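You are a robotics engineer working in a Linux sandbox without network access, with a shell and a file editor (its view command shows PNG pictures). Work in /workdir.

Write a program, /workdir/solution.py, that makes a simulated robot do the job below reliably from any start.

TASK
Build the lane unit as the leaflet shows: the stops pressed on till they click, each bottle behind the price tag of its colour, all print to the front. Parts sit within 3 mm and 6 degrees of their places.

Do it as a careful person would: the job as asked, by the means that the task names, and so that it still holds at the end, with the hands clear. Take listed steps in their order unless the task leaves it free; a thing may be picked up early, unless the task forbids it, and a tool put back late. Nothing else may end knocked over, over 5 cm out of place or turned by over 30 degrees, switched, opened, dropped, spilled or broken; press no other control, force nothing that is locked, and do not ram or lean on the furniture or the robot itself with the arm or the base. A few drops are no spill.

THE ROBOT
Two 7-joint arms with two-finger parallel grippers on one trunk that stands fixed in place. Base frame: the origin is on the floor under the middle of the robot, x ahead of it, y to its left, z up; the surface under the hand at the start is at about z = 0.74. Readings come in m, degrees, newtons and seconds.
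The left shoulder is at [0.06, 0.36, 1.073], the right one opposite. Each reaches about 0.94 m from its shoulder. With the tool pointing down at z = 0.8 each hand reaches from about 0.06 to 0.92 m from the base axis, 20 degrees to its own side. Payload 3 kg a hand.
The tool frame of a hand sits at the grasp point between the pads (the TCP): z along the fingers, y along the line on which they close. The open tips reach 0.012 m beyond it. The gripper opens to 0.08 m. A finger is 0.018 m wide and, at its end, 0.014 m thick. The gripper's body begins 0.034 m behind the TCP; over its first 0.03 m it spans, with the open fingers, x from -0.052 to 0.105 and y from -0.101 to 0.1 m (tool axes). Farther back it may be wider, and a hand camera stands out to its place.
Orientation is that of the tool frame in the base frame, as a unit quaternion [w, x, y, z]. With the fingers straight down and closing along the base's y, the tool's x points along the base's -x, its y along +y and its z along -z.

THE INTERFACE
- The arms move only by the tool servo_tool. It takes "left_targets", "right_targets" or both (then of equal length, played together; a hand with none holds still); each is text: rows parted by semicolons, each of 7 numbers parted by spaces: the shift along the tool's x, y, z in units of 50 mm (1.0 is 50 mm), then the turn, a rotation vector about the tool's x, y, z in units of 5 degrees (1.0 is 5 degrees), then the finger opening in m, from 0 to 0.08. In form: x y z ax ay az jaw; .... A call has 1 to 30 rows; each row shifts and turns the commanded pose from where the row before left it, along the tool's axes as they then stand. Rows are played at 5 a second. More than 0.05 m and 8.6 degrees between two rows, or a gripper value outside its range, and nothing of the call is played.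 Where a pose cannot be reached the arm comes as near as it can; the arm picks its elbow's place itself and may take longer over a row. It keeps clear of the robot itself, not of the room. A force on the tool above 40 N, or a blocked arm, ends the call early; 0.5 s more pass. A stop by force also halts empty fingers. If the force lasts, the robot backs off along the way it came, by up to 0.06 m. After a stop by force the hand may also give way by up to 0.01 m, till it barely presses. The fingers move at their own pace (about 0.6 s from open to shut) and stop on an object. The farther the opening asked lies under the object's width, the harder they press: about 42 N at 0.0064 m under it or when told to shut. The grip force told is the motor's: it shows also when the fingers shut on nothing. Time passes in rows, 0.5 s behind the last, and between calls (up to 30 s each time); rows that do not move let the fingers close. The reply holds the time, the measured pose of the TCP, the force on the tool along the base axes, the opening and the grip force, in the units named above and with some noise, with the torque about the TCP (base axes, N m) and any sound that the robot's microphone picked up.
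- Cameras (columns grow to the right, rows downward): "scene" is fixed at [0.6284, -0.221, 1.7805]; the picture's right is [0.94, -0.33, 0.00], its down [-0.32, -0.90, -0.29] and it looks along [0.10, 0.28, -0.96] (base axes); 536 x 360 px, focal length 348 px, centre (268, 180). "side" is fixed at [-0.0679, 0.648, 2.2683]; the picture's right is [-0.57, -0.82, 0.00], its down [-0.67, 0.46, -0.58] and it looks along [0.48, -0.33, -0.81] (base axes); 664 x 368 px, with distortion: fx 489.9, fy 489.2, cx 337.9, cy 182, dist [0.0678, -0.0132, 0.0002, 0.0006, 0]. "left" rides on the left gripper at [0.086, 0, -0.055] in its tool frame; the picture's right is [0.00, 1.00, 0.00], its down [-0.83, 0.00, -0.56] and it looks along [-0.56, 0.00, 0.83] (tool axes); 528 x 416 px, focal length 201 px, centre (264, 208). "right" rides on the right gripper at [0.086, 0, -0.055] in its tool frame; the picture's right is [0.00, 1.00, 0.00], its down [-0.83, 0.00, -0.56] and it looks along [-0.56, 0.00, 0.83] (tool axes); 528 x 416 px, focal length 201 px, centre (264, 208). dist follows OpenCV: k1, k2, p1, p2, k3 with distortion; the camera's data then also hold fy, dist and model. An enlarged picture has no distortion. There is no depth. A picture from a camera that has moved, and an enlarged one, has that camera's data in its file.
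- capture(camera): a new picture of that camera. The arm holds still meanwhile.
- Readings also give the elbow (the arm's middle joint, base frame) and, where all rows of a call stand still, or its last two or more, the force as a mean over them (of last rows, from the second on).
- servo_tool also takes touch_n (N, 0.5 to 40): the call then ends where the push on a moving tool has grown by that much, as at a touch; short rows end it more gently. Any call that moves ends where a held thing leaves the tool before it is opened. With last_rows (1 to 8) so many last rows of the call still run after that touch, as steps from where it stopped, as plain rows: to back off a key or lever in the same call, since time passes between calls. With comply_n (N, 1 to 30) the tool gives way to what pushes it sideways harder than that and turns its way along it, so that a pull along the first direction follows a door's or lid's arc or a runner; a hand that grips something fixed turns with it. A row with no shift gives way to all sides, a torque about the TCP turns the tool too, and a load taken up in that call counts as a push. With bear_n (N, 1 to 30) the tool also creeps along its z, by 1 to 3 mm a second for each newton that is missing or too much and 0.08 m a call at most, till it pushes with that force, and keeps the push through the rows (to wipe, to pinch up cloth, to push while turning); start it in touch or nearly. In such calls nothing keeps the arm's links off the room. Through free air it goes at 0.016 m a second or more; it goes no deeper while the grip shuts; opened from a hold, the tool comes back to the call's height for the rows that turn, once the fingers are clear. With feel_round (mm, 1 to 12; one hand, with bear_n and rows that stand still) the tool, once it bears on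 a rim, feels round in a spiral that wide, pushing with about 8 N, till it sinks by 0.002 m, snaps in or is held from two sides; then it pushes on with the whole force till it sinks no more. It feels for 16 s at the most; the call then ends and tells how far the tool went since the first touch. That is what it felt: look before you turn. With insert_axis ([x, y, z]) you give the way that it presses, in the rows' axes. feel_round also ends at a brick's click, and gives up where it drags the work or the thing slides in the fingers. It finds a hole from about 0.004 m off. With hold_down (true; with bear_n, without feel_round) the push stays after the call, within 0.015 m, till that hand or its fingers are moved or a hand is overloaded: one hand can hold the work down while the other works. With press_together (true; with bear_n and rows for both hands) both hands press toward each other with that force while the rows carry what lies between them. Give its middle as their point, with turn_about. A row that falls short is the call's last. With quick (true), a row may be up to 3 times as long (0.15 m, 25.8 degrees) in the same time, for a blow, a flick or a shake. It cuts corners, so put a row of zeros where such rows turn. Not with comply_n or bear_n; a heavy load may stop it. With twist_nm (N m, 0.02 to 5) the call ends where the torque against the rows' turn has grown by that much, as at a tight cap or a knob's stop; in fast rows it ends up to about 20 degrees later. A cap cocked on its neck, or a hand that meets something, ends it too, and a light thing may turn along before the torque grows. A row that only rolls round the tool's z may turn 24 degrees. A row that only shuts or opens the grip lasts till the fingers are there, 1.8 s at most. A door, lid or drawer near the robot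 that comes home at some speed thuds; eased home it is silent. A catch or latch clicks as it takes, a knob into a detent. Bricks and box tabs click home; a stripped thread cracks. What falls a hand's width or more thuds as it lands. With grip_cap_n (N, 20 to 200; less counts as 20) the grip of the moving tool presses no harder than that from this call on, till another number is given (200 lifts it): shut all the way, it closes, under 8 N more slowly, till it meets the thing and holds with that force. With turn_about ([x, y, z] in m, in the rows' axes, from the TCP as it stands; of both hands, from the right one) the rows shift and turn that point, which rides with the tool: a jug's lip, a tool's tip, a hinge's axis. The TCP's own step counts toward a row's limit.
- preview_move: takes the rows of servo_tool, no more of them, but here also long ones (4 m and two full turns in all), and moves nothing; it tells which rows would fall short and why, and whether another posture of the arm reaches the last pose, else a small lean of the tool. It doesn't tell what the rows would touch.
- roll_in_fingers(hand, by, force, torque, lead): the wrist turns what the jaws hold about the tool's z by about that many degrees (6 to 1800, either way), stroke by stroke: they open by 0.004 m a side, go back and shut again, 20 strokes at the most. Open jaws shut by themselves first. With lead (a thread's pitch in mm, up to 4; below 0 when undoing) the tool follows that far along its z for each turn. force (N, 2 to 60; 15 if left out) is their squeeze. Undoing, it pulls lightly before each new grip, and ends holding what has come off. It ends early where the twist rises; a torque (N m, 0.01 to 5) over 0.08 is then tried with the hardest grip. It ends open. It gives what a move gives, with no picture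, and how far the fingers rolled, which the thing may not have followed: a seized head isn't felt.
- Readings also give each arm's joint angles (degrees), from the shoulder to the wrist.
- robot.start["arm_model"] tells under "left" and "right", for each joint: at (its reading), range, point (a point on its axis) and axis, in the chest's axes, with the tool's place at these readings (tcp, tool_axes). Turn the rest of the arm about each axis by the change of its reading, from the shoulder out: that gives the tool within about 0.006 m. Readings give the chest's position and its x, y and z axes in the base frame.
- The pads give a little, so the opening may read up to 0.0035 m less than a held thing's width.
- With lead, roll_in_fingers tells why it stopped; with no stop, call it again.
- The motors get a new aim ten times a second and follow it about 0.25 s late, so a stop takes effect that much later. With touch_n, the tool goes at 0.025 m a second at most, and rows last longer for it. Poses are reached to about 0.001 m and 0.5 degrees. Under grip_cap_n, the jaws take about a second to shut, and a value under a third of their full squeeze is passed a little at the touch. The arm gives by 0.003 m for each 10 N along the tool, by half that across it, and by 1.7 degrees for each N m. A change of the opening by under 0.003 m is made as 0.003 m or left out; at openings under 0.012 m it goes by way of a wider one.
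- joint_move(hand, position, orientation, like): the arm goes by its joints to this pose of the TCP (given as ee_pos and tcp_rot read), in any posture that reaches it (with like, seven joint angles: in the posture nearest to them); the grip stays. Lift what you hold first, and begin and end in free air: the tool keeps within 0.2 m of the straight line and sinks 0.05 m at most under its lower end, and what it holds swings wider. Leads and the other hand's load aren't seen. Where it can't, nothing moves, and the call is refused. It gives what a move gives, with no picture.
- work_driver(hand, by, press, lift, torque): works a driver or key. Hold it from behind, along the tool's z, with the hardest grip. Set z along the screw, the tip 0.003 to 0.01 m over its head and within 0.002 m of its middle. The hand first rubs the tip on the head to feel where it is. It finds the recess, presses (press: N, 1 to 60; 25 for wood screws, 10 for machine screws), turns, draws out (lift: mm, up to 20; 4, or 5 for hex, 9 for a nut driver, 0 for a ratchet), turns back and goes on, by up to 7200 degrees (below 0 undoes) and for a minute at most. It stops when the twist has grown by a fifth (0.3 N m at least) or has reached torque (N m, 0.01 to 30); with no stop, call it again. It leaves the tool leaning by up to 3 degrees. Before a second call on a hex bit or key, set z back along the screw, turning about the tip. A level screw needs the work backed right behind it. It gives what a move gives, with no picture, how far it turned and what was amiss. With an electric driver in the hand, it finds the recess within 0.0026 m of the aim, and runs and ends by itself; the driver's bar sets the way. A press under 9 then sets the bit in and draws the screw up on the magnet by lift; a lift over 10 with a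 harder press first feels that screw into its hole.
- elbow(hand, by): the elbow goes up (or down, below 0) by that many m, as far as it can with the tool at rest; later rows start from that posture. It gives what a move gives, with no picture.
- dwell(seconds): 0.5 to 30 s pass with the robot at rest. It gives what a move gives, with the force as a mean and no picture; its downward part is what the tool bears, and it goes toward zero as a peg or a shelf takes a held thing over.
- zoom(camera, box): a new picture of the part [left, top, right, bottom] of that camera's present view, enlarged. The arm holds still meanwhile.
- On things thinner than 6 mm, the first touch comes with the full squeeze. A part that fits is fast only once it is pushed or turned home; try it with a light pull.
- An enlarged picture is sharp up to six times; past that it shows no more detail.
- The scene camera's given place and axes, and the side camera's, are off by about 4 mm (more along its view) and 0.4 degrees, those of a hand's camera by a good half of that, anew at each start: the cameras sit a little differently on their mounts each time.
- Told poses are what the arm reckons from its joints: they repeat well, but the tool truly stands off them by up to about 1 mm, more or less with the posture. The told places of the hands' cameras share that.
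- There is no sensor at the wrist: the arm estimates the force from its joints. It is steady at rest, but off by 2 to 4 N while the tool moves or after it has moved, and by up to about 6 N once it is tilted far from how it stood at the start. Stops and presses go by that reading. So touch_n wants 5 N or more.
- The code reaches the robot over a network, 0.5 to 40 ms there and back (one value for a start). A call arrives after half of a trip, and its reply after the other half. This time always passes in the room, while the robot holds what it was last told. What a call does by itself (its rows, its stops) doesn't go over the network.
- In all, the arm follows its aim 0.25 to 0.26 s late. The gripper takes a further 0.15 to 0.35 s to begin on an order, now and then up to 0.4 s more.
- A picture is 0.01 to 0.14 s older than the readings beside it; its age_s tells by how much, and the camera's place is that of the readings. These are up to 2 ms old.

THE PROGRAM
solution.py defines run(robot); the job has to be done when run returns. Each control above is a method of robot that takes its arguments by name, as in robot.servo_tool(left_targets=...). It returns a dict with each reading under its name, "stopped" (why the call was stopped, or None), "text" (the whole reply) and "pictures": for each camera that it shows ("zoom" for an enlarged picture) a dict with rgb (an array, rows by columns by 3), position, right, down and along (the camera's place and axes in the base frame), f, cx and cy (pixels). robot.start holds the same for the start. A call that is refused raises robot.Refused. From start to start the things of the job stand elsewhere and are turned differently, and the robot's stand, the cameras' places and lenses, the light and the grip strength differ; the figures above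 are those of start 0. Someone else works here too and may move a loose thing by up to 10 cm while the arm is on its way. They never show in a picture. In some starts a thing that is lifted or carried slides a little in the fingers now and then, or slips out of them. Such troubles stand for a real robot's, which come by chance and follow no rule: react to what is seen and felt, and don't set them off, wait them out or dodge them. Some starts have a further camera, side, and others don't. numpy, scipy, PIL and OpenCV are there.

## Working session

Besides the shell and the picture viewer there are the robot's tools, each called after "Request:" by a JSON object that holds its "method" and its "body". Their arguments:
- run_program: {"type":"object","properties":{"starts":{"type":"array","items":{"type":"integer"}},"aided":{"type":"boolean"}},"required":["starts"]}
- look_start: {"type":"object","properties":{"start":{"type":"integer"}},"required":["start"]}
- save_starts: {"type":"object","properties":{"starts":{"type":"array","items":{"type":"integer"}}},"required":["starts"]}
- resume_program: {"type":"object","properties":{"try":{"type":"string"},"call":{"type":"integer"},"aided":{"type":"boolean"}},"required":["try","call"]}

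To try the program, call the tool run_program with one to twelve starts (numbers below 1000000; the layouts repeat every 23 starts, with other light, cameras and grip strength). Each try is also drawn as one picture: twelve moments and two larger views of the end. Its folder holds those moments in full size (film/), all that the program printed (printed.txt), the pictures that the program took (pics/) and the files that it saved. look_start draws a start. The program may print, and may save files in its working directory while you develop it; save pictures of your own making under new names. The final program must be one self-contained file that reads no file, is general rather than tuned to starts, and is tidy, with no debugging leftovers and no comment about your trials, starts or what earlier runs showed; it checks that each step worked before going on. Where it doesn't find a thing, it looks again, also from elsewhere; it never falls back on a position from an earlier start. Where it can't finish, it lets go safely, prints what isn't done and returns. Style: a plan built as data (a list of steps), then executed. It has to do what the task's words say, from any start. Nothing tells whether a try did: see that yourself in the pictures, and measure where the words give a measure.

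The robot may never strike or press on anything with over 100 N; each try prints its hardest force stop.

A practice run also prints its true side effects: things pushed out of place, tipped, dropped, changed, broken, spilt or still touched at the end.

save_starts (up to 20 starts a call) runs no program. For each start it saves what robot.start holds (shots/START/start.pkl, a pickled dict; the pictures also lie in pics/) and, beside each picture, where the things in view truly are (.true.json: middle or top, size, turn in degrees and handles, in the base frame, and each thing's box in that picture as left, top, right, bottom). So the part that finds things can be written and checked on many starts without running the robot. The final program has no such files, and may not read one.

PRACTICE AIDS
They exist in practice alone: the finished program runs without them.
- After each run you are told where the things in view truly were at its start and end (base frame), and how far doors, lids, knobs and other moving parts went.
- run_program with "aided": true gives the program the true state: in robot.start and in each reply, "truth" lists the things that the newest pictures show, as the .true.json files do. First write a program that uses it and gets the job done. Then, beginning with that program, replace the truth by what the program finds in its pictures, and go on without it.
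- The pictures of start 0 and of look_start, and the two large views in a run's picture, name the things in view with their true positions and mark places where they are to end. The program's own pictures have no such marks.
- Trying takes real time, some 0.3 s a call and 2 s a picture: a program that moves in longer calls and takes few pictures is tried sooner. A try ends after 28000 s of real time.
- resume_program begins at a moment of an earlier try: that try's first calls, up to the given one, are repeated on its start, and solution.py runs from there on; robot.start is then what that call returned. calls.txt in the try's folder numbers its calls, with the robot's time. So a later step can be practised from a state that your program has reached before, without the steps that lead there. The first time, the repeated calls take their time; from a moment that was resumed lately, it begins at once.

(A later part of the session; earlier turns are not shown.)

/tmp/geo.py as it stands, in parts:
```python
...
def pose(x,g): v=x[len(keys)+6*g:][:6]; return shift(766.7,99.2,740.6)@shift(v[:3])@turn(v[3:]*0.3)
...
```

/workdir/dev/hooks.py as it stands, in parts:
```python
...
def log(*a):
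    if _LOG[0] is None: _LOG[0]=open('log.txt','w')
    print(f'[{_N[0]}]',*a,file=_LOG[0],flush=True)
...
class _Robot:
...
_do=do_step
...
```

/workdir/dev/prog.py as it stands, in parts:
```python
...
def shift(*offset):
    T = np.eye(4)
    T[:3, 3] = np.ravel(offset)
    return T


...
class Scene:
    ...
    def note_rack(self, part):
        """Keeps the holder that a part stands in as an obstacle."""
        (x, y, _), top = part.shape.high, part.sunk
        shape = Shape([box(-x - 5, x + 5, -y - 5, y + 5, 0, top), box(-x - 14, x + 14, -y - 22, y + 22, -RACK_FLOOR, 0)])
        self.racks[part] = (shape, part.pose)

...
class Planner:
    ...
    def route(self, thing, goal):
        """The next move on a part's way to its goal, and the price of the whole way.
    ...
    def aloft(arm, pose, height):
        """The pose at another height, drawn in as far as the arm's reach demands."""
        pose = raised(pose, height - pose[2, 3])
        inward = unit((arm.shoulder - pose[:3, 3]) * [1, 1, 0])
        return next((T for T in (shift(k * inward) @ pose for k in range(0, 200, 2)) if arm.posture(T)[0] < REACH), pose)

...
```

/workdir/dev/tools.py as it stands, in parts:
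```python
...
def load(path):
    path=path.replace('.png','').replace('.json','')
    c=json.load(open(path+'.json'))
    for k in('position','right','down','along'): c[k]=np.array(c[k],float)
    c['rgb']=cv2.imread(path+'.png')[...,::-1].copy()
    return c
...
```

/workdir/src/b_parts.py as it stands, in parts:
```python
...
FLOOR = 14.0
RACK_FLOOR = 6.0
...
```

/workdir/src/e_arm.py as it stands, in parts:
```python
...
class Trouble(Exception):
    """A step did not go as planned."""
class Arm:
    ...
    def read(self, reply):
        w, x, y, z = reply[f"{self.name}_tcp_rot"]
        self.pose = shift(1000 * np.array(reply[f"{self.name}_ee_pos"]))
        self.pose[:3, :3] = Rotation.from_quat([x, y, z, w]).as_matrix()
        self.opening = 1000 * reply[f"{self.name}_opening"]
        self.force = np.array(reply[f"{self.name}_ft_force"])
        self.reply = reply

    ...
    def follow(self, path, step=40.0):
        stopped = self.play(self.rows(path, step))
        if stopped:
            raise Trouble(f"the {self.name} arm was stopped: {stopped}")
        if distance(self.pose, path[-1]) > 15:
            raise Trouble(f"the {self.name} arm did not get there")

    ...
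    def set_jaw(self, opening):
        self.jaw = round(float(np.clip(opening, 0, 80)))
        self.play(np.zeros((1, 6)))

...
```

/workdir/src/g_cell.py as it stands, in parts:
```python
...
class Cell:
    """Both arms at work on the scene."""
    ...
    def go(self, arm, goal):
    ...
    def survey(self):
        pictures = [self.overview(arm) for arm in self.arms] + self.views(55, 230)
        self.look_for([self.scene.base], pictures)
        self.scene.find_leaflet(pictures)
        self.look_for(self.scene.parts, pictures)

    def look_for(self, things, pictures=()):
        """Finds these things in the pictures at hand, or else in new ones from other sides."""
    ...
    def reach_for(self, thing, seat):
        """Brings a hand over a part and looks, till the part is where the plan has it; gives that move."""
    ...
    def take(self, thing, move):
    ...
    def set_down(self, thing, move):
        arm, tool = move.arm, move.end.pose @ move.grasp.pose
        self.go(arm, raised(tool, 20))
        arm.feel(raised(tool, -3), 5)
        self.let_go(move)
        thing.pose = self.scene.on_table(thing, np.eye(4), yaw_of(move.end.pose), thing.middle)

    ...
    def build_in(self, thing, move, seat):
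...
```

```bash
cd /workdir && cat src/e_arm.py src/f_plan.py
```

```text
# ---------------------------------------------------------------- one arm and its camera

DOWN = turn(Y, 180)
MOUNT = shift(86, 0, -55) @ turn(Y, -34.22) @ turn(Z, 90)
WRIST, WRIST_OFFSET, REACH = 207.0, 88.0, 714.0


class Trouble(Exception):
    """A step did not go as planned."""


class Arm:
    def __init__(self, robot, name):
        self.robot, self.name, self.side = robot, name, 1 if name == "left" else -1
        model = robot.start["arm_model"][name]
        self.shoulder = 1000 * (np.array(robot.start["chest position"]) + model["point"][0])
        self.twists = np.add(model["range"][-1], (12, -12))
        self.read(robot.start)
        self.jaw = round(self.opening)
        self.told_mount = inv(self.pose) @ camera_pose(robot.start["pictures"][name])
        self.told_mount[:3, :3] = MOUNT[:3, :3]
        self.mount, self.table_tone, self.other = MOUNT, None, None
        self.load, self.grip = None, None
        self.aside = shift(500, self.side * 420, 1050) @ DOWN

    def read(self, reply):
        w, x, y, z = reply[f"{self.name}_tcp_rot"]
        self.pose = shift(1000 * np.array(reply[f"{self.name}_ee_pos"]))
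        self.pose[:3, :3] = Rotation.from_quat([x, y, z, w]).as_matrix()
        self.opening = 1000 * reply[f"{self.name}_opening"]
        self.force = np.array(reply[f"{self.name}_ft_force"])
        self.reply = reply

    @property
    def hand(self):
        return hand_shape(round(self.opening)), self.pose

    def posture(self, poses):
        """How far the wrist is from the shoulder, and the angle of the last joint, at these tool poses."""
        to_shoulder = np.einsum("...ji,...j->...i", poses[..., :3, :3], self.shoulder - poses[..., :3, 3])
        x, y, z = np.moveaxis(to_shoulder, -1, 0)
        twist = (self.side * np.degrees(np.arctan2(y, x)) - self.twists.mean() + 180) % 360 - 180 + self.twists.mean()
        return np.hypot(z + WRIST, np.hypot(x, y) - WRIST_OFFSET), twist

    def strain(self, poses):
        """A price for holding the tool so; infinite where the arm cannot."""
        stretch, twist = self.posture(poses)
        lean = np.degrees(np.arccos(np.clip(-poses[..., 2, 2], -1, 1)))
        price = (np.maximum(stretch - 660, 0) / 12) ** 2 + (lean / 25) ** 2 + (twist / 70) ** 2
        possible = (stretch < REACH) & (stretch > 280) & (twist > self.twists[0]) & (twist < self.twists[1])
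        return np.where(possible, price, np.inf)

    def play(self, rows, **options):
        """Plays rows of shifts and turns; gives the reason if they were cut short."""
        for first in range(0, len(rows), 30):
            text = ";".join(" ".join(f"{v:.5f}" for v in (*row[:3] / 50, *row[3:] / 5, self.jaw / 1000))
                            for row in rows[first:first + 30])
            reply = self.robot.servo_tool(**{f"{self.name}_targets": text}, **options)
            self.read(reply)
            self.other.read(reply)
            if self.load:
                self.load.pose = self.pose @ self.grip
            if reply["stopped"]:
                return reply["stopped"]
        return None

    def rows(self, path, step=40.0):
        rows, last = [], self.pose
        for start, goal in zip([self.pose, *path], path):
            count = int(max(distance(start, goal) / step, angle(start, goal) / 8)) + 1
            for k in range(count):
                pose = between(start, goal, (k + 1) / count)
                rows.append([*(inv(last) @ pose)[:3, 3], *rotvec(inv(last) @ pose)])
                last = pose
        return np.array(rows)

    def follow(self, path, step=40.0):
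        stopped = self.play(self.rows(path, step))
        if stopped:
            raise Trouble(f"the {self.name} arm was stopped: {stopped}")
        if distance(self.pose, path[-1]) > 15:
            raise Trouble(f"the {self.name} arm did not get there")

    def settle(self, goal, tolerance, error=None, tries=6):
        """Corrects the tool's pose till the error is within the tolerance."""
        for _ in range(tries):
            if (error() if error else distance(self.pose, goal) + angle(self.pose, goal)) < tolerance:
                return
            self.follow([goal], 15)

    def feel(self, goal, force, step=5.0):
        """Moves toward a pose till the tool meets this force; tells whether it did."""
        return self.play(self.rows([goal], step), touch_n=force) is not None

    def set_jaw(self, opening):
        self.jaw = round(float(np.clip(opening, 0, 80)))
        self.play(np.zeros((1, 6)))

    def rest(self):
        reply = self.robot.dwell(seconds=0.5)
        self.read(reply)
        self.other.read(reply)

    def snap(self, box=None):
        if box is None:
            return self.robot.capture(camera=self.name)["pictures"][self.name]
        return self.robot.zoom(camera=self.name, box=[int(v) for v in box])["pictures"]["zoom"]

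    def calibrate(self):
        """Finds from the open fingers how the camera sits on the hand; tells whether that worked."""
        picture = Picture(self.snap((132, 180, 396, 388)), MOUNT)
        if calibrate(picture, self.opening) < 0.6:
            return False
        self.mount = picture.pose
        return True

    def look(self, points=None):
        """A picture from the hand, enlarged to hold just these points."""
        box, view = None, self.robot.start["pictures"][self.name]
        if points is not None:
            whole = Picture(view, self.pose @ self.mount)
            uv = np.clip(whole.pixels(points), 0, whole.size)
            size = whole.size * np.clip(1.1 * np.max(np.ptp(uv, axis=0) / whole.size), 1 / 6, 1)
            corner = np.clip((uv.min(0) + uv.max(0) - size) / 2, 0, whole.size - size)
            box = (*corner, *corner + size)
        data = self.snap(box)
        self.pose = camera_pose(data) @ inv(self.told_mount)
        picture = Picture(data, self.pose @ self.mount, [self.hand, self.other.hand], self.table_tone)
        picture.tool = self.pose
        return picture

    def viewing(self, target, azimuth, elevation, reach):
        """The tool pose from which the camera sees a point clear of the fingers; azimuth 0 looks ahead."""
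        eye = target - reach * apply(turn(Z, azimuth) @ turn(Y, elevation), X)
        return shift(eye) @ turn(Z, azimuth) @ turn(Y, elevation - 65) @ DOWN @ shift(-MOUNT[:3, 3])


# ---------------------------------------------------------------- grasps and ways

DETOUR = 25.0


def clearance(shape, pose, obstacles, limit=20.0):
    for other, at in obstacles:
        T = inv(at) @ pose
        corners = apply(T, shape.corners)
        if np.all(corners.min(0) < other.high + limit) and np.all(corners.max(0) > other.low - limit):
            limit = shape.nearest(apply(inv(T), other.wire), other.nearest(apply(T, shape.wire), limit))
    return limit


@dataclass(eq=False)
class Grasp:
    pose: np.ndarray         # of the tool, in the part's frame
    width: float
    price: float


@lru_cache(maxsize=None)
def grasps_of(kind):
    found = []
    for axis, width, points in kind.grips:
        for (rank, point), lean, flip in product(enumerate(points), range(-120, 121, 5), (0, 180)):
            pose = shift(point) @ turn(axis, lean) @ turn(Z, flip + 90 * axis[0]) @ DOWN
            if clearance(hand_shape(width + 6), pose, [(kind.shape, np.eye(4))], 3) > 2.5:
                found.append(Grasp(pose, width, 0.6 * rank))
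    return found


def raised(pose, height):
    return shift(0, 0, height) @ pose


@dataclass(eq=False)
class Stand:
    """A part's pose where it is taken or let go."""
    pose: np.ndarray
    spare: tuple             # by how much the jaws may be wider than the part there; the best first
    price: float = 0.0
    final: bool = True

    def __post_init__(self):
        self.rooms = {}


@dataclass
class Move:
    price: float
    arm: Arm
    grasp: Grasp
    start: Stand
    end: Stand


class Planner:
    def __init__(self, scene, arms):
        self.scene, self.arms = scene, arms

    def gap(self, shape, pose, obstacles, limit=20.0):
        return clearance(shape, pose, obstacles, min(limit, apply(pose, shape.corners)[:, 2].min() - self.scene.table))

    def room(self, thing, stand, grasp):
        """A price for the tightness of a grasp on its way straight down, and the jaws' opening for it."""
        if grasp not in stand.rooms:
            obstacles, best = self.scene.obstacles(thing), (np.inf, 0)
            for rank, spare in enumerate(stand.spare):
                opening, gap = max(grasp.width + spare, 12), 6.0
                for height in (0, 12, 30, 60):
                    if gap > 1.2:
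                        gap = self.gap(hand_shape(opening), raised(stand.pose @ grasp.pose, height), obstacles, gap)
                if gap > 1.2:
                    best = min(best, (rank + 0.4 * (6 - gap) ** 2, opening))
                if gap > 5 or gap < -8:
                    break
            stand.rooms[grasp] = best
        return stand.rooms[grasp]

    def direct(self, thing, starts, ends, arms=None, grasps=None):
        """The cheapest way to take a part from one of the starts to one of the ends with a single grasp."""
        grasps = grasps or grasps_of(thing.kind)
        poses, corners = np.array([g.pose for g in grasps]), hand_shape(40).corners
        options = []
        for arm, start, end in product(arms or self.arms, starts, ends):
            prices = np.array([g.price for g in grasps]) + start.price + end.price
            for stand in (start, end):
                tools = stand.pose @ poses
                prices += (arm.strain(tools) + arm.strain(raised(tools, 40))) / 2
                prices += max(0, -arm.side * stand.pose[1, 3]) / 25
                prices[(tools[:, 2, :3] @ corners.T).min(1) + tools[:, 2, 3] < self.scene.table + 1.2] = np.inf
            options += [Move(prices[k], arm, grasps[k], start, end) for k in np.flatnonzero(np.isfinite(prices))]
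        best = None
        for move in sorted(options, key=lambda move: move.price):
            if best and move.price >= best.price:
                break
            for stand in sorted((move.start, move.end), key=lambda stand: -len(stand.rooms)):
                if np.isfinite(move.price):
                    move.price += self.room(thing, stand, move.grasp)[0]
            if move.price < (best.price if best else np.inf):
                best = move
        return best

    def starts(self, thing):
        """Where a part is taken: as it stands, or tipped within the play of its rack."""
        tips = (-2.2, 2.2) if thing.sunk and thing.kind is BOARD else ()
        return [Stand(thing.pose, (20, 12, 7)),
                *(Stand(thing.pose @ turn_about(thing.sunk / 2 * Z, tip * Y), (24,), 3.0) for tip in tips)]

    def free_poses(self, thing):
        """For clear places on the table near the robot, the upright poses that a part could take there."""
        others = self.scene.obstacles(thing)
        spots = grid(400, 40) + [620, 0, self.scene.table]
        prices = np.linalg.norm(spots - thing.middle, axis=1) + 2 * np.abs(spots[:, 0] - 620)
        for spot in spots[np.argsort(prices)[:150]]:
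            poses = [pose for pose in (shift(spot) @ turn(Z, yaw) for yaw in range(-180, 180, 20))
                     if min(map(self.scene.margin, apply(pose, thing.shape.corners)[::3])) > 35
                     and clearance(thing.shape, pose, others, 26) > 25]
            if poses:
                yield poses

    def route(self, thing, goal):
        """The next move on a part's way to its goal, and the price of the whole way.

        Where no grasp suits both ends, the part is first stood on the table to be taken anew.
        """
        starts, ends = self.starts(thing), [Stand(goal, (8, 5))]
        if thing.kind is FENCE:
            ends.append(Stand(goal @ turn(Z, 180), (8, 5)))
        best = self.direct(thing, starts, ends)
        total = best.price if best else np.inf
        if total < DETOUR + 15 or thing.kind is BOARD or not self.direct(thing, starts, starts):
            return best, total
        tips = (0,) if thing.pose[2, 2] > 0.9 else (0, -8, -15)
        for count, poses in zip(range(12), self.free_poses(thing)):
            if count >= 2 and np.isfinite(total):
                break
            for pose in poses:
                onward = self.direct(thing, [Stand(pose, (20, 12))], ends)
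                if onward and onward.price + DETOUR < total:
                    stands = [Stand(pose @ turn_about(thing.shape.low[0] * X, tip * Y), (16,), -tip / 4, False)
                              for tip in tips]
                    move = self.direct(thing, starts, stands)
                    if move and move.price + onward.price + DETOUR < total:
                        best, total = move, move.price + onward.price + DETOUR
        return best, total

    @staticmethod
    def aloft(arm, pose, height):
        """The pose at another height, drawn in as far as the arm's reach demands."""
        pose = raised(pose, height - pose[2, 3])
        inward = unit((arm.shoulder - pose[:3, 3]) * [1, 1, 0])
        return next((T for T in (shift(k * inward) @ pose for k in range(0, 200, 2)) if arm.posture(T)[0] < REACH), pose)

    def way_gap(self, arm, pose, obstacles):
        gap = self.gap(hand_shape(max(arm.jaw, round(arm.opening))), pose, obstacles)
        return self.gap(arm.load.shape, pose @ arm.grip, obstacles, gap) if arm.load else gap

    def way(self, arm, goal):
        """Tool poses that lead to the goal over everything on the table."""
        start, obstacles = arm.pose, self.scene.obstacles(arm.load) + [arm.other.hand]
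        tight = [self.way_gap(arm, pose, obstacles) - 1 for pose in (start, goal)]

        def clear(path):
            poses = np.array([between(a, b, part) for a, b in zip([start, *path], path)
                              for part in np.linspace(0, 1, 2 + int(distance(a, b) / 15 + angle(a, b) / 8))[1:]])
            stretch, twist = arm.posture(poses)
            if stretch.max() > REACH + 3 or twist.min() < arm.twists[0] - 5 or twist.max() > arm.twists[1] + 5:
                return False
            return all(self.way_gap(arm, pose, obstacles) >= min(
                15, *(gap + 0.1 * max(0, distance(pose, end) - 30) for gap, end in zip(tight, (start, goal))))
                for pose in poses)

        middle = (start[:3, 3] + goal[:3, 3]) / 2
        heading = np.degrees(np.arctan2(*(middle - arm.shoulder)[1::-1]))
        twist = (arm.posture(start)[1] + arm.posture(goal)[1]) / 2
        upright = shift(middle) @ turn(Z, heading + arm.side * twist) @ DOWN
        for extra in (0, 30, 60, 100, 150, 210):
            height = max(start[2, 3], goal[2, 3]) + extra
            for via in ([], [upright], [shift(-90 * X) @ upright]):
                path = [*(self.aloft(arm, pose, height) for pose in (start, *via, goal)), goal]
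                if clear(path):
                    return path
        return None

    def post(self, arm, target, tool, opening):
        """A pose from which an arm watches the other one at work on the target, well clear of it."""
        working = [(hand_shape(opening), raised(tool, height)) for height in (0, 60, 120)]
        obstacles = working + self.scene.obstacles(arm.other.load)
        best = (-np.inf, None)
        for azimuth, reach, elevation in product((55, 40, 70, 25), (380, 450, 520), (40, 30)):
            pose = arm.viewing(target, -arm.side * azimuth, elevation, reach)
            gap = self.gap(hand_shape(80), pose, obstacles, 70)
            if np.isfinite(arm.strain(pose)) and gap > 40:
                eye = apply(inv(tool), apply(pose, MOUNT[:3, 3]))
                hidden = hand_shape(opening).hides(eye, apply(inv(tool), target + grid(40, 20))).any(axis=1).mean()
                merit = gap - abs(azimuth - 55) / 2 - reach / 10 + elevation / 2 - 60 * hidden
                best = max(best, (merit, pose), key=lambda item: item[0])
        return best[1]
```

```bash
cd /workdir && cat src/g_cell.py src/h_steps.py dev/hooks.py dev/build.py
```

```text
# ---------------------------------------------------------------- handling

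TABLE = 740.0


class Cell:
    """Both arms at work on the scene."""

    def __init__(self, robot):
        self.arms = left, right = Arm(robot, "left"), Arm(robot, "right")
        left.other, right.other = right, left
        self.scene = Scene(TABLE)
        self.planner = Planner(self.scene, self.arms)

    def go(self, arm, goal):
        if distance(arm.pose, goal) < 2 and angle(arm.pose, goal) < 1:
            return
        path = self.planner.way(arm, goal)
        if path is None and not arm.other.load:
            arm.other.follow(self.planner.way(arm.other, arm.other.aside) or [raised(arm.other.pose, 80)])
            path = self.planner.way(arm, goal)
        if path is None:
            raise Trouble(f"the {arm.name} hand has no clear way")
        arm.follow(path)

    def overview(self, arm):
        """Calibrates an arm's camera over the table and takes its first picture."""
        arm.jaw = 80
        home = shift(680, arm.side * 235, TABLE + 310) @ DOWN
        for lean in (0, 20, -15):
            arm.follow([raised(arm.pose, max(0, home[2, 3] - arm.pose[2, 3])), home @ turn(Y, lean)])
            arm.set_jaw(80)
            if arm.calibrate():
                break
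        picture = arm.look()
        spots = grid(200, 10) + [770, home[1, 3], TABLE]
        arm.table_tone = np.median(tones(picture.sample(picture.rgb, spots[picture.shows(spots)])), axis=0)
        picture.table_tone = arm.table_tone
        self.scene.find_top(picture)
        return picture

    def views(self, azimuth, across):
        """A picture from each free hand, of its own side of the table."""
        pictures = []
        for arm in self.arms:
            if not arm.load:
                self.go(arm, arm.viewing(np.array([760, arm.side * across, TABLE]), -arm.side * azimuth, 50, 400))
                pictures.append(arm.look())
        return pictures

    def survey(self):
        pictures = [self.overview(arm) for arm in self.arms] + self.views(55, 230)
        self.look_for([self.scene.base], pictures)
        self.scene.find_leaflet(pictures)
        self.look_for(self.scene.parts, pictures)

    def look_for(self, things, pictures=()):
        """Finds these things in the pictures at hand, or else in new ones from other sides."""
        pictures = list(pictures)
        for azimuth, across in ((None, None), (10, 170), (50, 200), (-15, 300), (80, 120), (20, 420)):
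            if azimuth is not None:
                pictures = pictures[-2:] + self.views(azimuth, across)
            for thing in things:
                if pictures and (thing.pose is None or not thing.faced):
                    self.scene.find(thing, pictures)
            if all(thing.pose is not None and thing.faced for thing in things):
                return True
        return False

    def watch(self, move, tool):
        target = self.scene.base.pose[:3, 3] * 0.4 + move.end.pose[:3, 3] * 0.6 + 25 * Z
        return self.planner.post(move.arm.other, target, tool, move.grasp.width + 8)

    def reach_for(self, thing, seat):
        """Brings a hand over a part and looks, till the part is where the plan has it; gives that move."""
        scene = self.scene
        for _ in range(5):
            if thing.pose is None and not self.look_for([thing]):
                raise Trouble("the part is nowhere to be seen")
            move, _ = self.planner.route(thing, scene.base.pose @ seat)
            if move is None:
                raise Trouble("no grasp suits the part")
            arm, tool, before = move.arm, move.start.pose @ move.grasp.pose, thing.pose
            post = self.watch(move, move.end.pose @ move.grasp.pose) if move.end.final else None
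            self.go(arm.other, post if post is not None and arm.side * (tool - post)[1, 3] > 280 else arm.other.aside)
            arm.jaw = move.start.rooms[move.grasp][1]
            self.go(arm, self.planner.aloft(arm, tool, max(tool[2, 3] + 45, TABLE + 130)))
            pictures = [arm.look()]
            near = [part for part in scene.parts if part.seat is None and part.pose is not None
                    and distance(part.pose, before) < 200 and (part is thing or not part.sunk)]
            for part in sorted(near, key=lambda part: part is thing):
                scene.check(part, pictures)
            if thing.pose is not None and distance(thing.pose, before) < 10 and angle(thing.pose, before) < 15:
                move = self.planner.direct(thing, self.planner.starts(thing), [move.end], [arm], [move.grasp])
                if move:
                    return move
        raise Trouble("the part does not stay where it is seen")

    def take(self, thing, move):
        arm, tool = move.arm, move.start.pose @ move.grasp.pose
        up = move.start.pose[:3, 2] if thing.sunk else Z
        arm.jaw = move.start.rooms[move.grasp][1]
        arm.follow([shift(45 * up) @ tool], 15)
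        arm.settle(shift(45 * up) @ tool, 1.5)
        if arm.feel(tool, 8):
            raise Trouble("the hand met something on its way down")
        arm.settle(tool, 0.7, tries=3)
        arm.set_jaw(0)
        if not max(move.grasp.width - 4, 2) < arm.opening < move.grasp.width + 2.5:
            raise Trouble("the fingers did not close on the part")
        arm.load, arm.grip, thing.sunk = thing, inv(move.grasp.pose), 0
        arm.follow([shift(45 * up) @ arm.pose], 10)

    def let_go(self, move):
        arm = move.arm
        arm.load = None
        arm.set_jaw(move.end.rooms[move.grasp][1])
        arm.follow([raised(arm.pose, 25), self.planner.aloft(arm, arm.pose, arm.pose[2, 3] + 70)], 15)

    def set_down(self, thing, move):
        arm, tool = move.arm, move.end.pose @ move.grasp.pose
        self.go(arm, raised(tool, 20))
        arm.feel(raised(tool, -3), 5)
        self.let_go(move)
        thing.pose = self.scene.on_table(thing, np.eye(4), yaw_of(move.end.pose), thing.middle)

    def measure(self, arm):
        """Looks with both hands at the held part over the base, and notes how it sits in the fingers."""
        scene, thing = self.scene, arm.load
        arm.rest()
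        part = apply(thing.pose, thing.shape.corners)
        under = np.vstack([part * [1, 1, 0] + [dx, dy, TABLE] for dx, dy in product((-35, 35), repeat=2)])
        pictures = [arm.look(np.vstack([part, under])),
                    arm.other.look(np.vstack([part, apply(scene.base.pose, BASE.shape.corners)]))]
        thing.pose = arm.pose @ arm.grip
        freedoms = scene.register(pictures)
        if freedoms is None:
            scene.base.pose = None
            raise Trouble("the base is not where it was")
        if not scene.in_hand(thing, pictures, freedoms):
            raise Trouble("the part is not seen in the hand")
        arm.grip = inv(arm.pose) @ thing.pose

    def build_in(self, thing, move, seat):
        arm, scene, rim = move.arm, self.scene, thing.kind.rim
        if angle(move.end.pose, scene.base.pose @ seat) > 90:
            seat = seat @ turn(Z, 180)
        foot = thing.shape.corners[thing.shape.corners[:, 2] < 1]

        def tool(height):
            return raised(scene.base.pose @ seat, height) @ inv(arm.grip)

        def height():
            return apply(inv(scene.base.pose @ seat) @ thing.pose, foot)[:, 2].mean()

        def stray():
            return np.abs(apply(inv(scene.base.pose @ seat) @ thing.pose, foot) - foot)[:, :2].max()

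        self.go(arm, tool(rim + 10))
        self.go(arm.other, self.watch(move, tool(0)))
        for attempt in range(4):
            for _ in range(3):
                self.measure(arm)
                near = stray() < 2.5
                arm.follow([tool(max(height(), rim + 3)), tool(rim + 3)], 15)
                if near:
                    break
            arm.settle(tool(rim + 3), 0.3, stray, 8)
            arm.feel(tool(-3), 6)
            if height() > 2:
                arm.play(np.zeros((5, 6)), bear_n=8, feel_round=3, insert_axis=list(-arm.pose[2, :3]))
                arm.feel(tool(-3), 6)
            if thing.kind is STOP and height() < 7:
                arm.feel(tool(-14), 30)
            if height() < 2:
                break
            arm.follow([raised(arm.pose, rim + 6 - height())], 10)
        else:
            raise Trouble("the part does not go into its place")
        thing.seat = seat
        self.let_go(move)


# ---------------------------------------------------------------- the job

@dataclass(eq=False)
class Step:
    stage: int               # the leaflet's picture; steps of one stage may come in any order
    name: str
    kind: Kind
    colour: str
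    seat: np.ndarray
    part: Thing = None


def make_plan():
    lanes = list(zip(LANES, LANES.values(), ("green", "yellow", "orange")))
    return [*(Step(2, f"{lane} stop", STOP, "black", shift(8.6, y, FLOOR)) for lane, y, _ in lanes),
            *(Step(3, f"{slot} divider", DIVIDER, "white", shift(13.2, y, FLOOR)) for slot, y in SLOTS.items()),
            *(Step(4, f"{colour} price tag", TAG, colour, shift(-67, y, FLOOR)) for _, y, colour in lanes),
            Step(5, "front fence", FENCE, "pale blue", shift(-41, 0, FLOOR)),
            *(Step(6, f"{colour} bottle", BOTTLE, colour, shift(-21, y, FLOOR)) for _, y, colour in lanes),
            Step(7, "back board", BOARD, "teal", shift(67.5, 0, FLOOR))]


def do_step(cell, step):
    parts = [p for p in cell.scene.parts if p.kind is step.kind and p.colour == step.colour and p.seat is None]
    part = min(parts, key=lambda p: cell.planner.route(p, cell.scene.base.pose @ step.seat)[1])
    for _ in range(4):
        move = cell.reach_for(part, step.seat)
        cell.take(part, move)
        if move.end.final:
            cell.build_in(part, move, step.seat)
            step.part = part
            return
        cell.set_down(part, move)


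def run(robot):
    cell, plan = Cell(robot), make_plan()
    cell.survey()
    for step in plan:
        do_step(cell, step)
    for arm in cell.arms:
        cell.go(arm, arm.aside)


# ================= dev hooks
import time as _time, traceback as _tb, pickle as _pk
_LOG=[None]; _T0=_time.time(); _N=[0]; _CELL=[None]
_NAMES={BASE:'base',STOP:'stop',DIVIDER:'divider',TAG:'tag',FENCE:'fence',BOARD:'board',BOTTLE:'bottle',LEAFLET:'leaflet'}
def log(*a):
    if _LOG[0] is None: _LOG[0]=open('log.txt','w')
    print(f'[{_N[0]}]',*a,file=_LOG[0],flush=True)
def _f(v,n=1): return '('+' '.join(f'{x:.{n}f}' for x in np.ravel(v))+')'
def _p(T): return 'None' if T is None else _f(T[:3,3])+_f(rotvec(T))
class _Robot:
    def __init__(s,r): s._r=r; s.start=r.start; s.Refused=r.Refused; s.truth={}
    def __getattr__(s,n):
        def f(**k):
            _N[0]+=1
            r=getattr(s._r,n)(**k)
            if 'truth' in r: s.truth=r['truth']
            if n=='servo_tool':
                h='left' if 'left_targets' in k else 'right'
                ex=[l for l in r['text'].split('\n') if l and not l.split(':')[0].endswith(('ee_pos','tcp_rot','force','torque','opening','angles','elbow','position','axes','time',"tool's z of"))]
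                opt={a:b for a,b in k.items() if not a.endswith('targets') and a!='insert_axis'}
                log('   ',h[0],f"t={r['time']}",k[h+'_targets'].count(';')+1,opt or '',_f(np.array(r[h+'_ee_pos'])*1000),'F',_f(r[h+'_ft_force']),'op',round(r[h+'_opening']*1000,1),' | '.join(ex))
            return r
        return f
def _draw(p,things):
    im=np.clip(255*(p.rgb/255)**0.75,0,255).astype(np.uint8); im=cv2.resize(im,None,fx=1.5,fy=1.5,interpolation=cv2.INTER_CUBIC)
    for t in things:
        P,n,T,sp=outline(p,t,t.pose,[o for o in things if o is not t])
        for q,d,l in zip(P,T,sp):
            u=p.pixels(np.array([q-d*l*.2,q+d*l*.2]))*1.5-.5
            cv2.line(im,tuple((u[0]*16).astype(int)),tuple((u[1]*16).astype(int)),(255,0,255),1,cv2.LINE_AA,4)
    return im[::-1,::-1]
def _save(tag,pics):
    ims=[_draw(p,_CELL[0].scene.known()) for p in pics]
    cv2.imwrite(f'o{_N[0]:03d}_{tag}.jpg',np.ascontiguousarray(np.hstack(ims)[...,::-1]),[1,88])
def _wrap(cls,name,after=None,before=None):
    o=getattr(cls,name)
    def f(self,*a,**k):
        c=before(self,*a,**k) if before else None
        r=o(self,*a,**k)
        if after: after(self,r,c,*a,**k)
        return r
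    setattr(cls,name,f)
def _nm(t): return _NAMES[t.kind]+'/'+t.colour
def _snap(S,pics):
    al=[S.base,S.leaflet]+S.parts
    return dict(things=[(t.pose,t.seat,t.sunk,t.faced) for t in al],top=S.top,
        pics=[dict(n=p.n,pose=p.pose,tool=p.tool,tone=p.table_tone,hands=p.hs) for p in pics])
def _dump(tag,S,pics,thing=None):
    d=_snap(S,pics); d['thing']=None if thing is None else ([S.base,S.leaflet]+S.parts).index(thing)
    _pk.dump(d,open(f's{_N[0]:03d}_{tag}.pkl','wb'))
def _lk(s,r,c,*a): r.n=_N[0]; r.hs=[(round(x.opening),x.pose) for x in (s,s.other)]
_wrap(Arm,'look',_lk)
_wrap(Arm,'calibrate',lambda s,r,c:log('calib',s.name,r,_p(inv(MOUNT)@s.mount)))
_wrap(Cell,'__init__',lambda s,r,c,*a:_CELL.__setitem__(0,s))
def _sup(S,t,pics):
    if t.pose is None: return 'LOST'
    m,l=support(pics,t,S.known(t)); return f'sup {m/max(l,1):.2f} len {l/t.shape.extent:.1f}'
_wrap(Scene,'find',lambda s,r,c,t,p,*a:log('find',_nm(t),f'{r:.2f}',_p(t.pose),'' if t.faced else 'UNFACED'),lambda s,t,p,*a:_dump('find',s,p,t))
_wrap(Scene,'find_leaflet',lambda s,r,c,p:log('leaflet',round(r),_p(s.leaflet.pose)))
_wrap(Cell,'look_for',lambda s,r,c,t,p=():_save('survey',p) if len(t)>3 and p else None)
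_wrap(Scene,'check',lambda s,r,c,t,p:(log('check',_nm(t),_sup(s,t,p),'moved',_p(None if t.pose is None else inv(c)@t.pose)),_save('check',p)),lambda s,t,p:(_dump('check',s,p,t),t.pose)[1])
_wrap(Scene,'register',lambda s,r,c,p:log('register',bool(r),_sup(s,s.base,p),_p(s.base.pose),[_f(f.change,2) for f in (r or [])[1:]]),lambda s,p:_dump('reg',s,p,next((a.load for a in _CELL[0].arms if a.load),None)))
_wrap(Scene,'in_hand',lambda s,r,c,t,p,f:(log('in_hand',r,_nm(t),_sup(s,t,p),'slid',_p(inv(p[0].tool)@t.pose@inv(c)@p[0].tool),'on base',_p(inv(s.base.pose)@t.pose)),_save('hand',p)),lambda s,t,p,f:t.pose)
def _tk(s,t,m):
    g=m.grasp.pose; q=lambda T:f"lean{np.degrees(np.arccos(min(1,-T[2,2]))):.0f} r{m.arm.posture(T)[0]:.0f} q{m.arm.posture(T)[1]:.0f}"
    log('TAKE',_nm(t),m.arm.name,f'{m.price:.0f}',_f(g[:3,3],0),'w',m.grasp.width,q(m.start.pose@g),'->',q(m.end.pose@g),'final' if m.end.final else 'via')
_wrap(Cell,'take',None,_tk)
def _fl(s,r,c,*a,**k):
    S=_CELL[0].scene
    if s.load and S.base.pose is not None: log('  felt',r,'part on base',_p(inv(S.base.pose)@s.load.pose),'from',c)
_wrap(Arm,'feel',_fl,lambda s,*a,**k:_p(inv(_CELL[0].scene.base.pose)@s.load.pose) if s.load and _CELL[0].scene.base.pose is not None else None)
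_do=do_step
def do_step(cell,step,*a):
    log('=====',step.name,f'{_time.time()-_T0:.0f}s'); return _do(cell,step,*a)
_run=run
def run(robot):
    try: _run(_Robot(robot))
    except Exception:
        log(_tb.format_exc()); print(_tb.format_exc()[-700:])
    log('END',f'{_time.time()-_T0:.0f}s')
import glob,sys
parts=[open(f).read() for f in sorted(glob.glob('/workdir/src/[a-z]_*.py'))]
src=''.join(parts)
open('/workdir/dev/prog.py','w').write(src)
if len(sys.argv)>1:
    extra=''.join(open(f).read() for f in sys.argv[1:] if f!='final')
    open('/workdir/solution.py','w').write(src+extra)
print(len(src.split('\n')),'lines')
```

View /workdir/runs/009_start0/film.png

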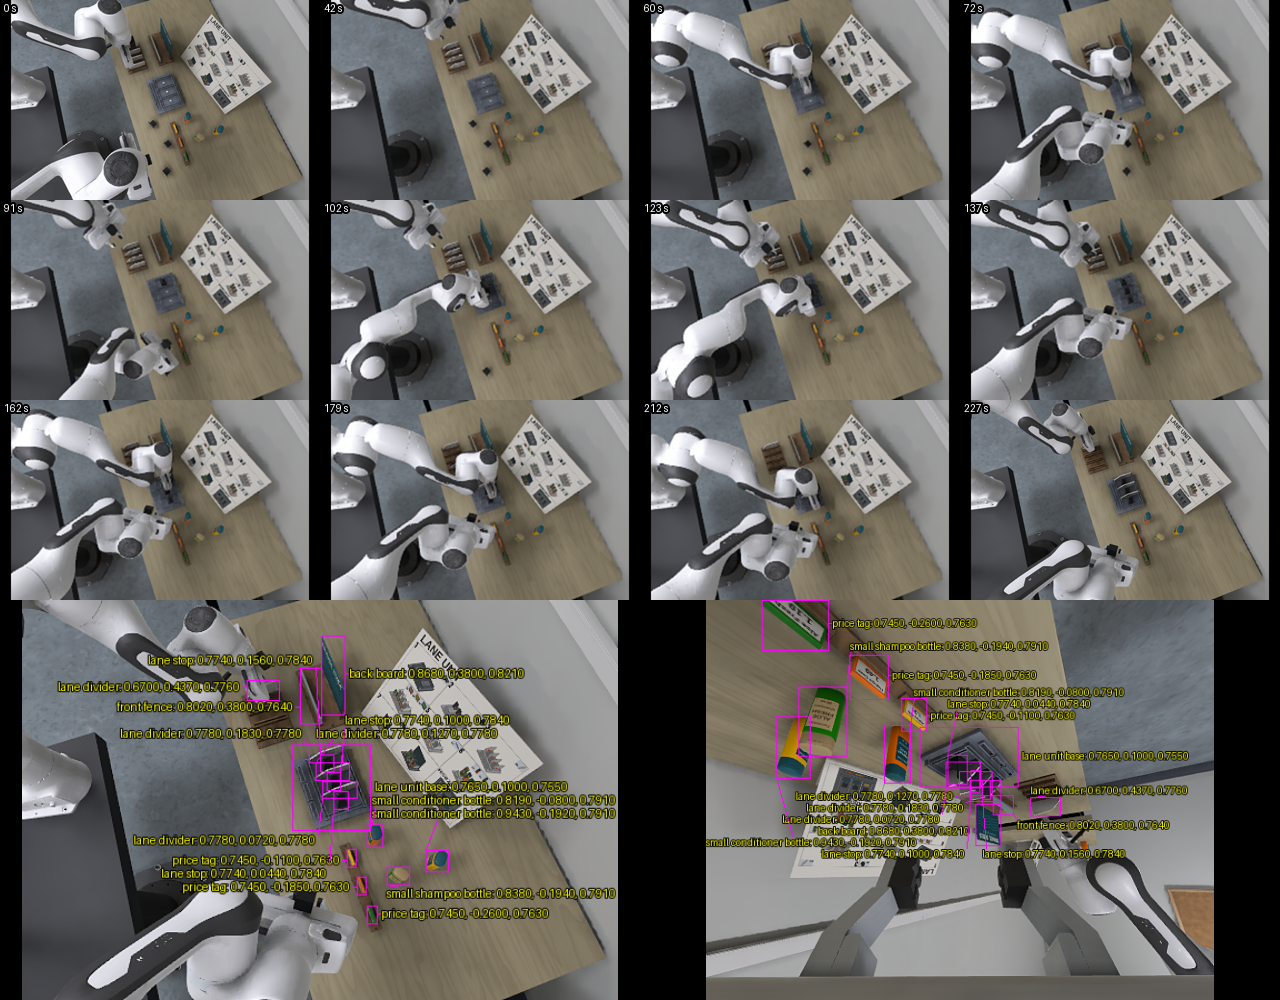

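```bash
cd /workdir/runs/009_start0 && ls . film | tr '\n' ' ' && tail -n 75 log.txt | cut -c1-220
```

```text
.: calls.txt film film.png log.txt o012_survey.jpg o015_check.jpg o030_hand.jpg o042_check.jpg o053_hand.jpg o063_check.jpg o074_hand.jpg o088_check.jpg o098_hand.jpg o113_check.jpg o124_hand.jpg o128_hand.jpg o135_check.jpg o146_hand.jpg o157_check.jpg pics printed.txt s012_find.pkl s015_check.pkl s030_reg.pkl s042_check.pkl s053_reg.pkl s063_check.pkl s074_reg.pkl s088_check.pkl s098_reg.pkl s113_check.pkl s124_reg.pkl s128_reg.pkl s135_check.pkl s146_reg.pkl s157_check.pkl solution.py  film: 00_0s.png 01_42s.png 02_60s.png 03_72s.png 04_91s.png 05_102s.png 06_123s.png 07_137s.png 08_162s.png 09_179s.png 10_212s.png 11_227s.png [116]     l t=170.9 1  (664.5 392.4 784.7) F (-1.6 -2.4 -0.5) op 24.0 
[117]     l t=171.7 1  (663.4 391.7 785.5) F (-1.2 -2.0 -0.2) op 24.0 
[118]     l t=172.4 1  (664.5 392.0 785.4) F (-1.0 -1.4 -0.9) op 24.0 
[119]     l t=173.5 1  (664.6 391.9 785.5) F (-1.1 -1.4 -1.2) op 4.0 
[120]     l t=175.0 5  (664.0 392.9 829.8) F (-1.3 -1.3 -0.1) op 4.0 
[121]     l t=178.2 12  (779.1 125.3 818.1) F (-1.5 -1.1 0.8) op 4.0 
[124] register True sup 0.73 len 15.8 (764.5 99.4 740.5)(0.1 0.1 -0.1) ['(-0.00 0.00 0.03 -0.13 0.06 0.02)', '(-0.74 0.15 -1.71 -0.10 0.03 0.01)']
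[124] in_hand True divider/white sup 0.78 len 5.6 slid (-0.9 0.0 1.0)(0.2 0.3 0.2) on base (15.2 26.0 39.0)(-0.2 0.2 -0.9)
[125]     l t=180.7 2  (777.1 128.0 812.6) F (-0.3 0.4 0.1) op 4.0 
[128] register True sup 0.74 len 15.3 (764.6 99.1 740.4)(0.1 0.0 -0.1) ['(-0.00 0.00 0.01 -0.09 0.02 0.00)', '(-0.42 0.11 -1.53 -0.05 0.02 0.01)']
[128] in_hand True divider/white sup 0.74 len 5.5 slid (0.0 -0.1 -0.1)(0.1 -0.1 0.1) on base (13.4 28.8 33.1)(0.2 -0.0 0.1)
[129]     l t=183.3 2  (776.9 126.9 812.6) F (-0.6 0.2 -0.5) op 4.0 
[130]     l t=185.2 5 {'touch_n': 6} (777.5 127.0 793.7) F (-0.3 -1.1 -0.3) op 4.0 stopped in row 5 (left hand): the force on the tool changed by as much as was asked; the commanded pose now lies on the row's line, as fa
[130]   felt True part on base (13.7 27.6 14.3)(-0.4 0.1 0.1) from (13.1 27.9 33.2)(0.1 -0.1 0.2)
[131]     l t=186.6 1  (777.5 127.0 793.6) F (-0.3 -1.3 -0.5) op 12.0 
[132]     l t=188.3 6  (777.0 127.1 863.1) F (-1.1 -1.3 0.3) op 12.0 
[132] ===== middle right divider 195s
[133]     r t=189.6 3  (642.3 -103.8 968.4) F (0.5 -0.8 1.7) op 39.2 
[134]     l t=191.8 8  (677.4 303.1 870.5) F (-0.6 -0.8 -0.2) op 24.0 
[135] check divider/white sup 0.92 len 4.4 moved (-0.4 -0.7 0.2)(0.0 -0.0 0.1)
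[135] TAKE divider/white left 2 (12 0 38) w 4 lean10 r507 q6 -> lean10 r671 q23 final
[136]     l t=193.0 3  (677.2 302.1 829.9) F (-1.3 0.4 1.9) op 24.0 
[137]     l t=195.3 9 {'touch_n': 8} (677.1 301.8 785.3) F (-1.3 1.0 1.5) op 24.0 
[138]     l t=196.0 1  (677.1 301.8 785.0) F (-1.8 0.7 0.9) op 24.0 
[139]     l t=196.7 1  (676.1 302.2 785.4) F (-2.1 -0.3 0.9) op 24.0 
[140]     l t=197.4 1  (676.9 302.3 785.3) F (-1.3 0.0 0.7) op 24.0 
[141]     l t=198.6 1  (676.9 302.2 785.2) F (-1.6 -0.1 0.6) op 4.0 
[142]     l t=200.1 5  (676.7 302.4 830.7) F (-0.5 -0.5 0.7) op 4.0 
[143]     l t=203.1 11  (789.9 70.3 818.3) F (-1.7 -0.4 0.8) op 4.0 
[146] register True sup 0.69 len 14.4 (764.7 99.3 740.3)(0.1 0.0 -0.1) ['(-0.00 0.01 0.02 -0.02 0.00 0.10)', '(-0.11 -0.04 -1.99 -0.07 -0.01 -0.03)']
[146] in_hand True divider/white sup 0.82 len 6.2 slid (0.1 -0.0 0.8)(0.4 0.3 0.2) on base (12.7 -29.0 39.4)(-0.3 0.4 -0.3)
[147]     l t=205.7 2  (789.9 71.3 811.7) F (-0.1 -1.3 0.2) op 4.0 
[148]     l t=206.4 1  (789.7 71.4 811.8) F (-1.2 -1.6 0.3) op 4.0 
[149]     l t=207.1 1  (789.8 71.5 812.6) F (-0.7 -1.3 0.8) op 4.0 
[150]     l t=207.9 1  (789.7 70.9 811.5) F (-0.6 0.2 0.4) op 4.0 
[151]     l t=208.7 1  (789.8 71.3 812.0) F (-0.7 -1.0 0.9) op 4.0 
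[152]     l t=210.2 5 {'touch_n': 6} (790.0 71.2 793.4) F (-0.5 -1.9 3.4) op 4.0 
[152]   felt False part on base (13.4 -27.9 14.4)(-0.1 -0.1 -0.3) from (13.1 -27.9 33.0)(0.0 0.0 0.1)
[153]     l t=211.6 1  (790.3 71.1 790.4) F (0.3 -1.6 0.1) op 12.0 
[154]     l t=213.3 6  (789.6 71.5 860.6) F (-2.1 0.1 0.0) op 12.0 
[154] ===== right divider 222s
[155]     r t=214.9 5  (608.4 -187.3 1003.5) F (-1.6 -1.6 1.9) op 39.2 
[156]     l t=218.1 12  (676.4 437.6 869.4) F (-0.5 -0.7 0.6) op 24.0 
[157] check divider/white sup 0.92 len 4.4 moved (-0.2 -0.4 0.2)(-0.0 -0.0 -0.2)
[157] TAKE divider/white left 4 (12 0 43) w 4 lean20 r483 q-9 -> lean20 r669 q30 final
[158]     l t=219.3 3  (676.9 437.8 835.2) F (-0.6 -0.3 0.7) op 24.0 
[159]     l t=221.8 10 {'touch_n': 8} (676.4 436.3 789.8) F (-2.4 -1.1 0.7) op 24.0 
[160]     l t=222.5 1  (676.7 437.4 790.1) F (-2.3 -1.2 0.8) op 24.0 
[161]     l t=223.2 1  (676.3 437.2 790.2) F (-2.6 -0.2 -0.1) op 24.0 
[162]     l t=223.9 1  (676.6 437.1 790.3) F (-1.3 0.3 -0.1) op 24.0 
[163]     l t=225.0 1  (676.5 437.0 789.8) F (-0.7 -0.1 0.2) op 4.0 
[164]     l t=226.7 5  (676.3 436.7 835.2) F (-1.7 0.5 0.4) op 0.0 stopped in row 5 (left hand): the held thing left the tool; the commanded pose is now the measured one
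[164] Traceback (most recent call last):
  File "solution.py", line 1326, in run
    try: _run(_Robot(robot))
         ~~~~^^^^^^^^^^^^^^^
  File "solution.py", line 1245, in run
    do_step(cell, step)
    ~~~~~~~^^^^^^^^^^^^
  File "solution.py", line 1323, in do_step
    log('=====',step.name,f'{_time.time()-_T0:.0f}s'); return _do(cell,step,*a)
                                                              ~~~^^^^^^^^^^^^^^
  File "solution.py", line 1233, in do_step
    cell.take(part, move)
    ~~~~~~~~~^^^^^^^^^^^^
  File "solution.py", line 1288, in f
    r=o(self,*a,**k)
  File "solution.py", line 1134, in take
    arm.follow([shift(45 * up) @ arm.pose], 10)
    ~~~~~~~~~~^^^^^^^^^^^^^^^^^^^^^^^^^^^^^^^^^
  File "solution.py", line 763, in follow
    raise Trouble(f"the {self.name} arm was stopped: {stopped}")
<run_path>.Trouble: the left arm was stopped: stopped in row 5 (left hand): the held thing left the tool; the commanded pose is now the measured one

[164] END 233s
```

```bash
cd /workdir && python3 - <<'E'
import re
s=open('src/h_steps.py').read()
i=s.index('def do_step')
s=s[:i]+'''def cheapest(cell, plan, steps):
    """Of these steps, the one that is easiest now, with the part for it."""
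    scene, options = cell.scene, []
    for step, part in product(steps, scene.parts):
        if part.kind is step.kind and part.colour == step.colour and part.seat is None:
            price = np.inf if part.pose is None else cell.planner.route(part, scene.base.pose @ step.seat)[1]
            options.append((min(price, 500) + 100 * step.failures + step.price, step, part))
    return min(options, key=lambda option: option[0])[1:]


def do_step(cell, step, part):
    for _ in range(4):
        move = cell.reach_for(part, step.seat)
        cell.take(part, move)
        if move.end.final:
            cell.build_in(part, move, step.seat)
            step.part = part
            return
        cell.set_down(part, move)
    raise Trouble("the part cannot be turned the right way")


def execute(cell, plan):
    while True:
        steps = [step for step in plan if step.part is None and step.failures < 3]
        if not steps:
            return
        if cell.scene.base.pose is None and not cell.look_for([cell.scene.base]):
            raise Trouble("the base is nowhere to be seen")
        step, part = cheapest(cell, plan, [step for step in steps if step.stage == steps[0].stage])
        try:
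            do_step(cell, step, part)
        except Trouble as trouble:
            print(f"{step.name}: {trouble}")
            step.failures += 1
            cell.recover()


def run(robot):
    cell, plan = Cell(robot), make_plan()
    cell.survey()
    execute(cell, plan)
    for arm in cell.arms:
        cell.go(arm, arm.aside)
'''
s=s.replace('''    part: Thing = None
''','''    price: float = 0.0       # a higher one lets other steps of the stage go first
    part: Thing = None
    failures: int = 0
''')
s=s.replace('''shift(-67, y, FLOOR)) for''','''shift(-67, y, FLOOR), 10 * (y == 0)) for''').replace('''shift(-21, y, FLOOR)) for''','''shift(-21, y, FLOOR), 10 * (y == 0)) for''')
open('src/h_steps.py','w').write(s)

s=open('src/e_arm.py').read()
s=s.replace('''            if self.load:
                self.load.pose = self.pose @ self.grip
            if reply["stopped"]:''','''            if self.load:
                self.load.pose = self.pose @ self.grip
                if self.opening < 1.5 or "left the tool" in (reply["stopped"] or ""):
                    self.load.pose, self.load = None, None
                    raise Trouble("the part slipped out of the fingers")
            if reply["stopped"]:''')
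open('src/e_arm.py','w').write(s)

s=open('src/g_cell.py').read()
s+='''
    def recover(self):
        for arm in self.arms:
            if arm.load:
                arm.load.pose, arm.load = None, None
            arm.set_jaw(arm.opening + 10)
            arm.follow([self.planner.aloft(arm, arm.pose, arm.pose[2, 3] + 70)], 15)
'''
open('src/g_cell.py','w').write(s)

s=open('dev/hooks.py').read()
i=s.index('_do=do_step')
s=s[:i]+'''_do=do_step; _PLAN=[None]
def _state():
    c=_CELL[0]; S=c.scene; al=[S.base,S.leaflet]+S.parts; st=c.arms[0].robot.start
    st={k:st[k] for k in ('arm_model','chest position')}|dict(pictures={a.name:{k:(v if k!='rgb' else v.shape) for k,v in st['pictures'][a.name].items()} for a in c.arms})
    return dict(start=st,things=[(t.pose,t.seat,t.sunk,t.faced) for t in al],top=S.top,racks={al.index(t):v[1] for t,v in S.racks.items()},
      arms=[dict(mount=a.mount,told_mount=a.told_mount,table_tone=a.table_tone,jaw=a.jaw) for a in c.arms],
      plan=[(None if s.part is None else al.index(s.part)) for s in _PLAN[0]],n=_N[0])
def _restore(c,plan,d):
    S=c.scene; al=[S.base,S.leaflet]+S.parts; S.top=d['top']
    for k,T in d['racks'].items():
        t=al[k]; t.pose,t.sunk=T,t.kind.rack-RACK_FLOOR; S.note_rack(t)
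    for t,v in zip(al,d['things']): t.pose,t.seat,t.sunk,t.faced=v
    for a,v in zip(c.arms,d['arms']): a.__dict__.update(v)
    for s,k in zip(plan,d['plan']): s.part=None if k is None else al[k]
    _N[0]=d['n']
_mp=make_plan
def make_plan():
    _PLAN[0]=_mp(); return _PLAN[0]
def do_step(cell,step,*a):
    _pk.dump(_state(),open(f'state{_N[0]:03d}.pkl','wb'))
    log('=====',step.name,f'{_time.time()-_T0:.0f}s')
    try: return _do(cell,step,*a)
    except Trouble as e:
        log('TROUBLE',step.name,e); raise
_STATE=None
_sv=Cell.survey
def _survey(s):
    if _STATE is None: return _sv(s)
    _restore(s,_PLAN[0],_STATE)
Cell.survey=_survey
_run=run
def run(robot):
    r=_Robot(robot)
    if _STATE:
        r.start=dict(r.start)|_STATE['start']
        for v in r.start['pictures'].values(): v['rgb']=np.zeros(v['rgb'],np.uint8)
    try: _run(r)
    except Exception:
        log(_tb.format_exc()); print(_tb.format_exc()[-700:])
    log('END',f'{_time.time()-_T0:.0f}s')
'''
s=s.replace("f's{_N[0]:03d}_{tag}.pkl'","f's{_N[0]:03d}_{tag}.pkl'")
open('dev/hooks.py','w').write(s)
open('dev/resume.py','w').write('''import sys,base64,subprocess
d=open(sys.argv[1],'rb').read()
open('/tmp/_res.py','w').write(f"import base64\\n_STATE=_pk.loads(base64.b64decode({base64.b64encode(d)!r}))\\n")
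subprocess.run(['python3','/workdir/dev/build.py','/workdir/dev/hooks.py','/tmp/_res.py',*sys.argv[2:]])
''')
E
python3 dev/build.py dev/hooks.py
```

```text
1284 lines
```

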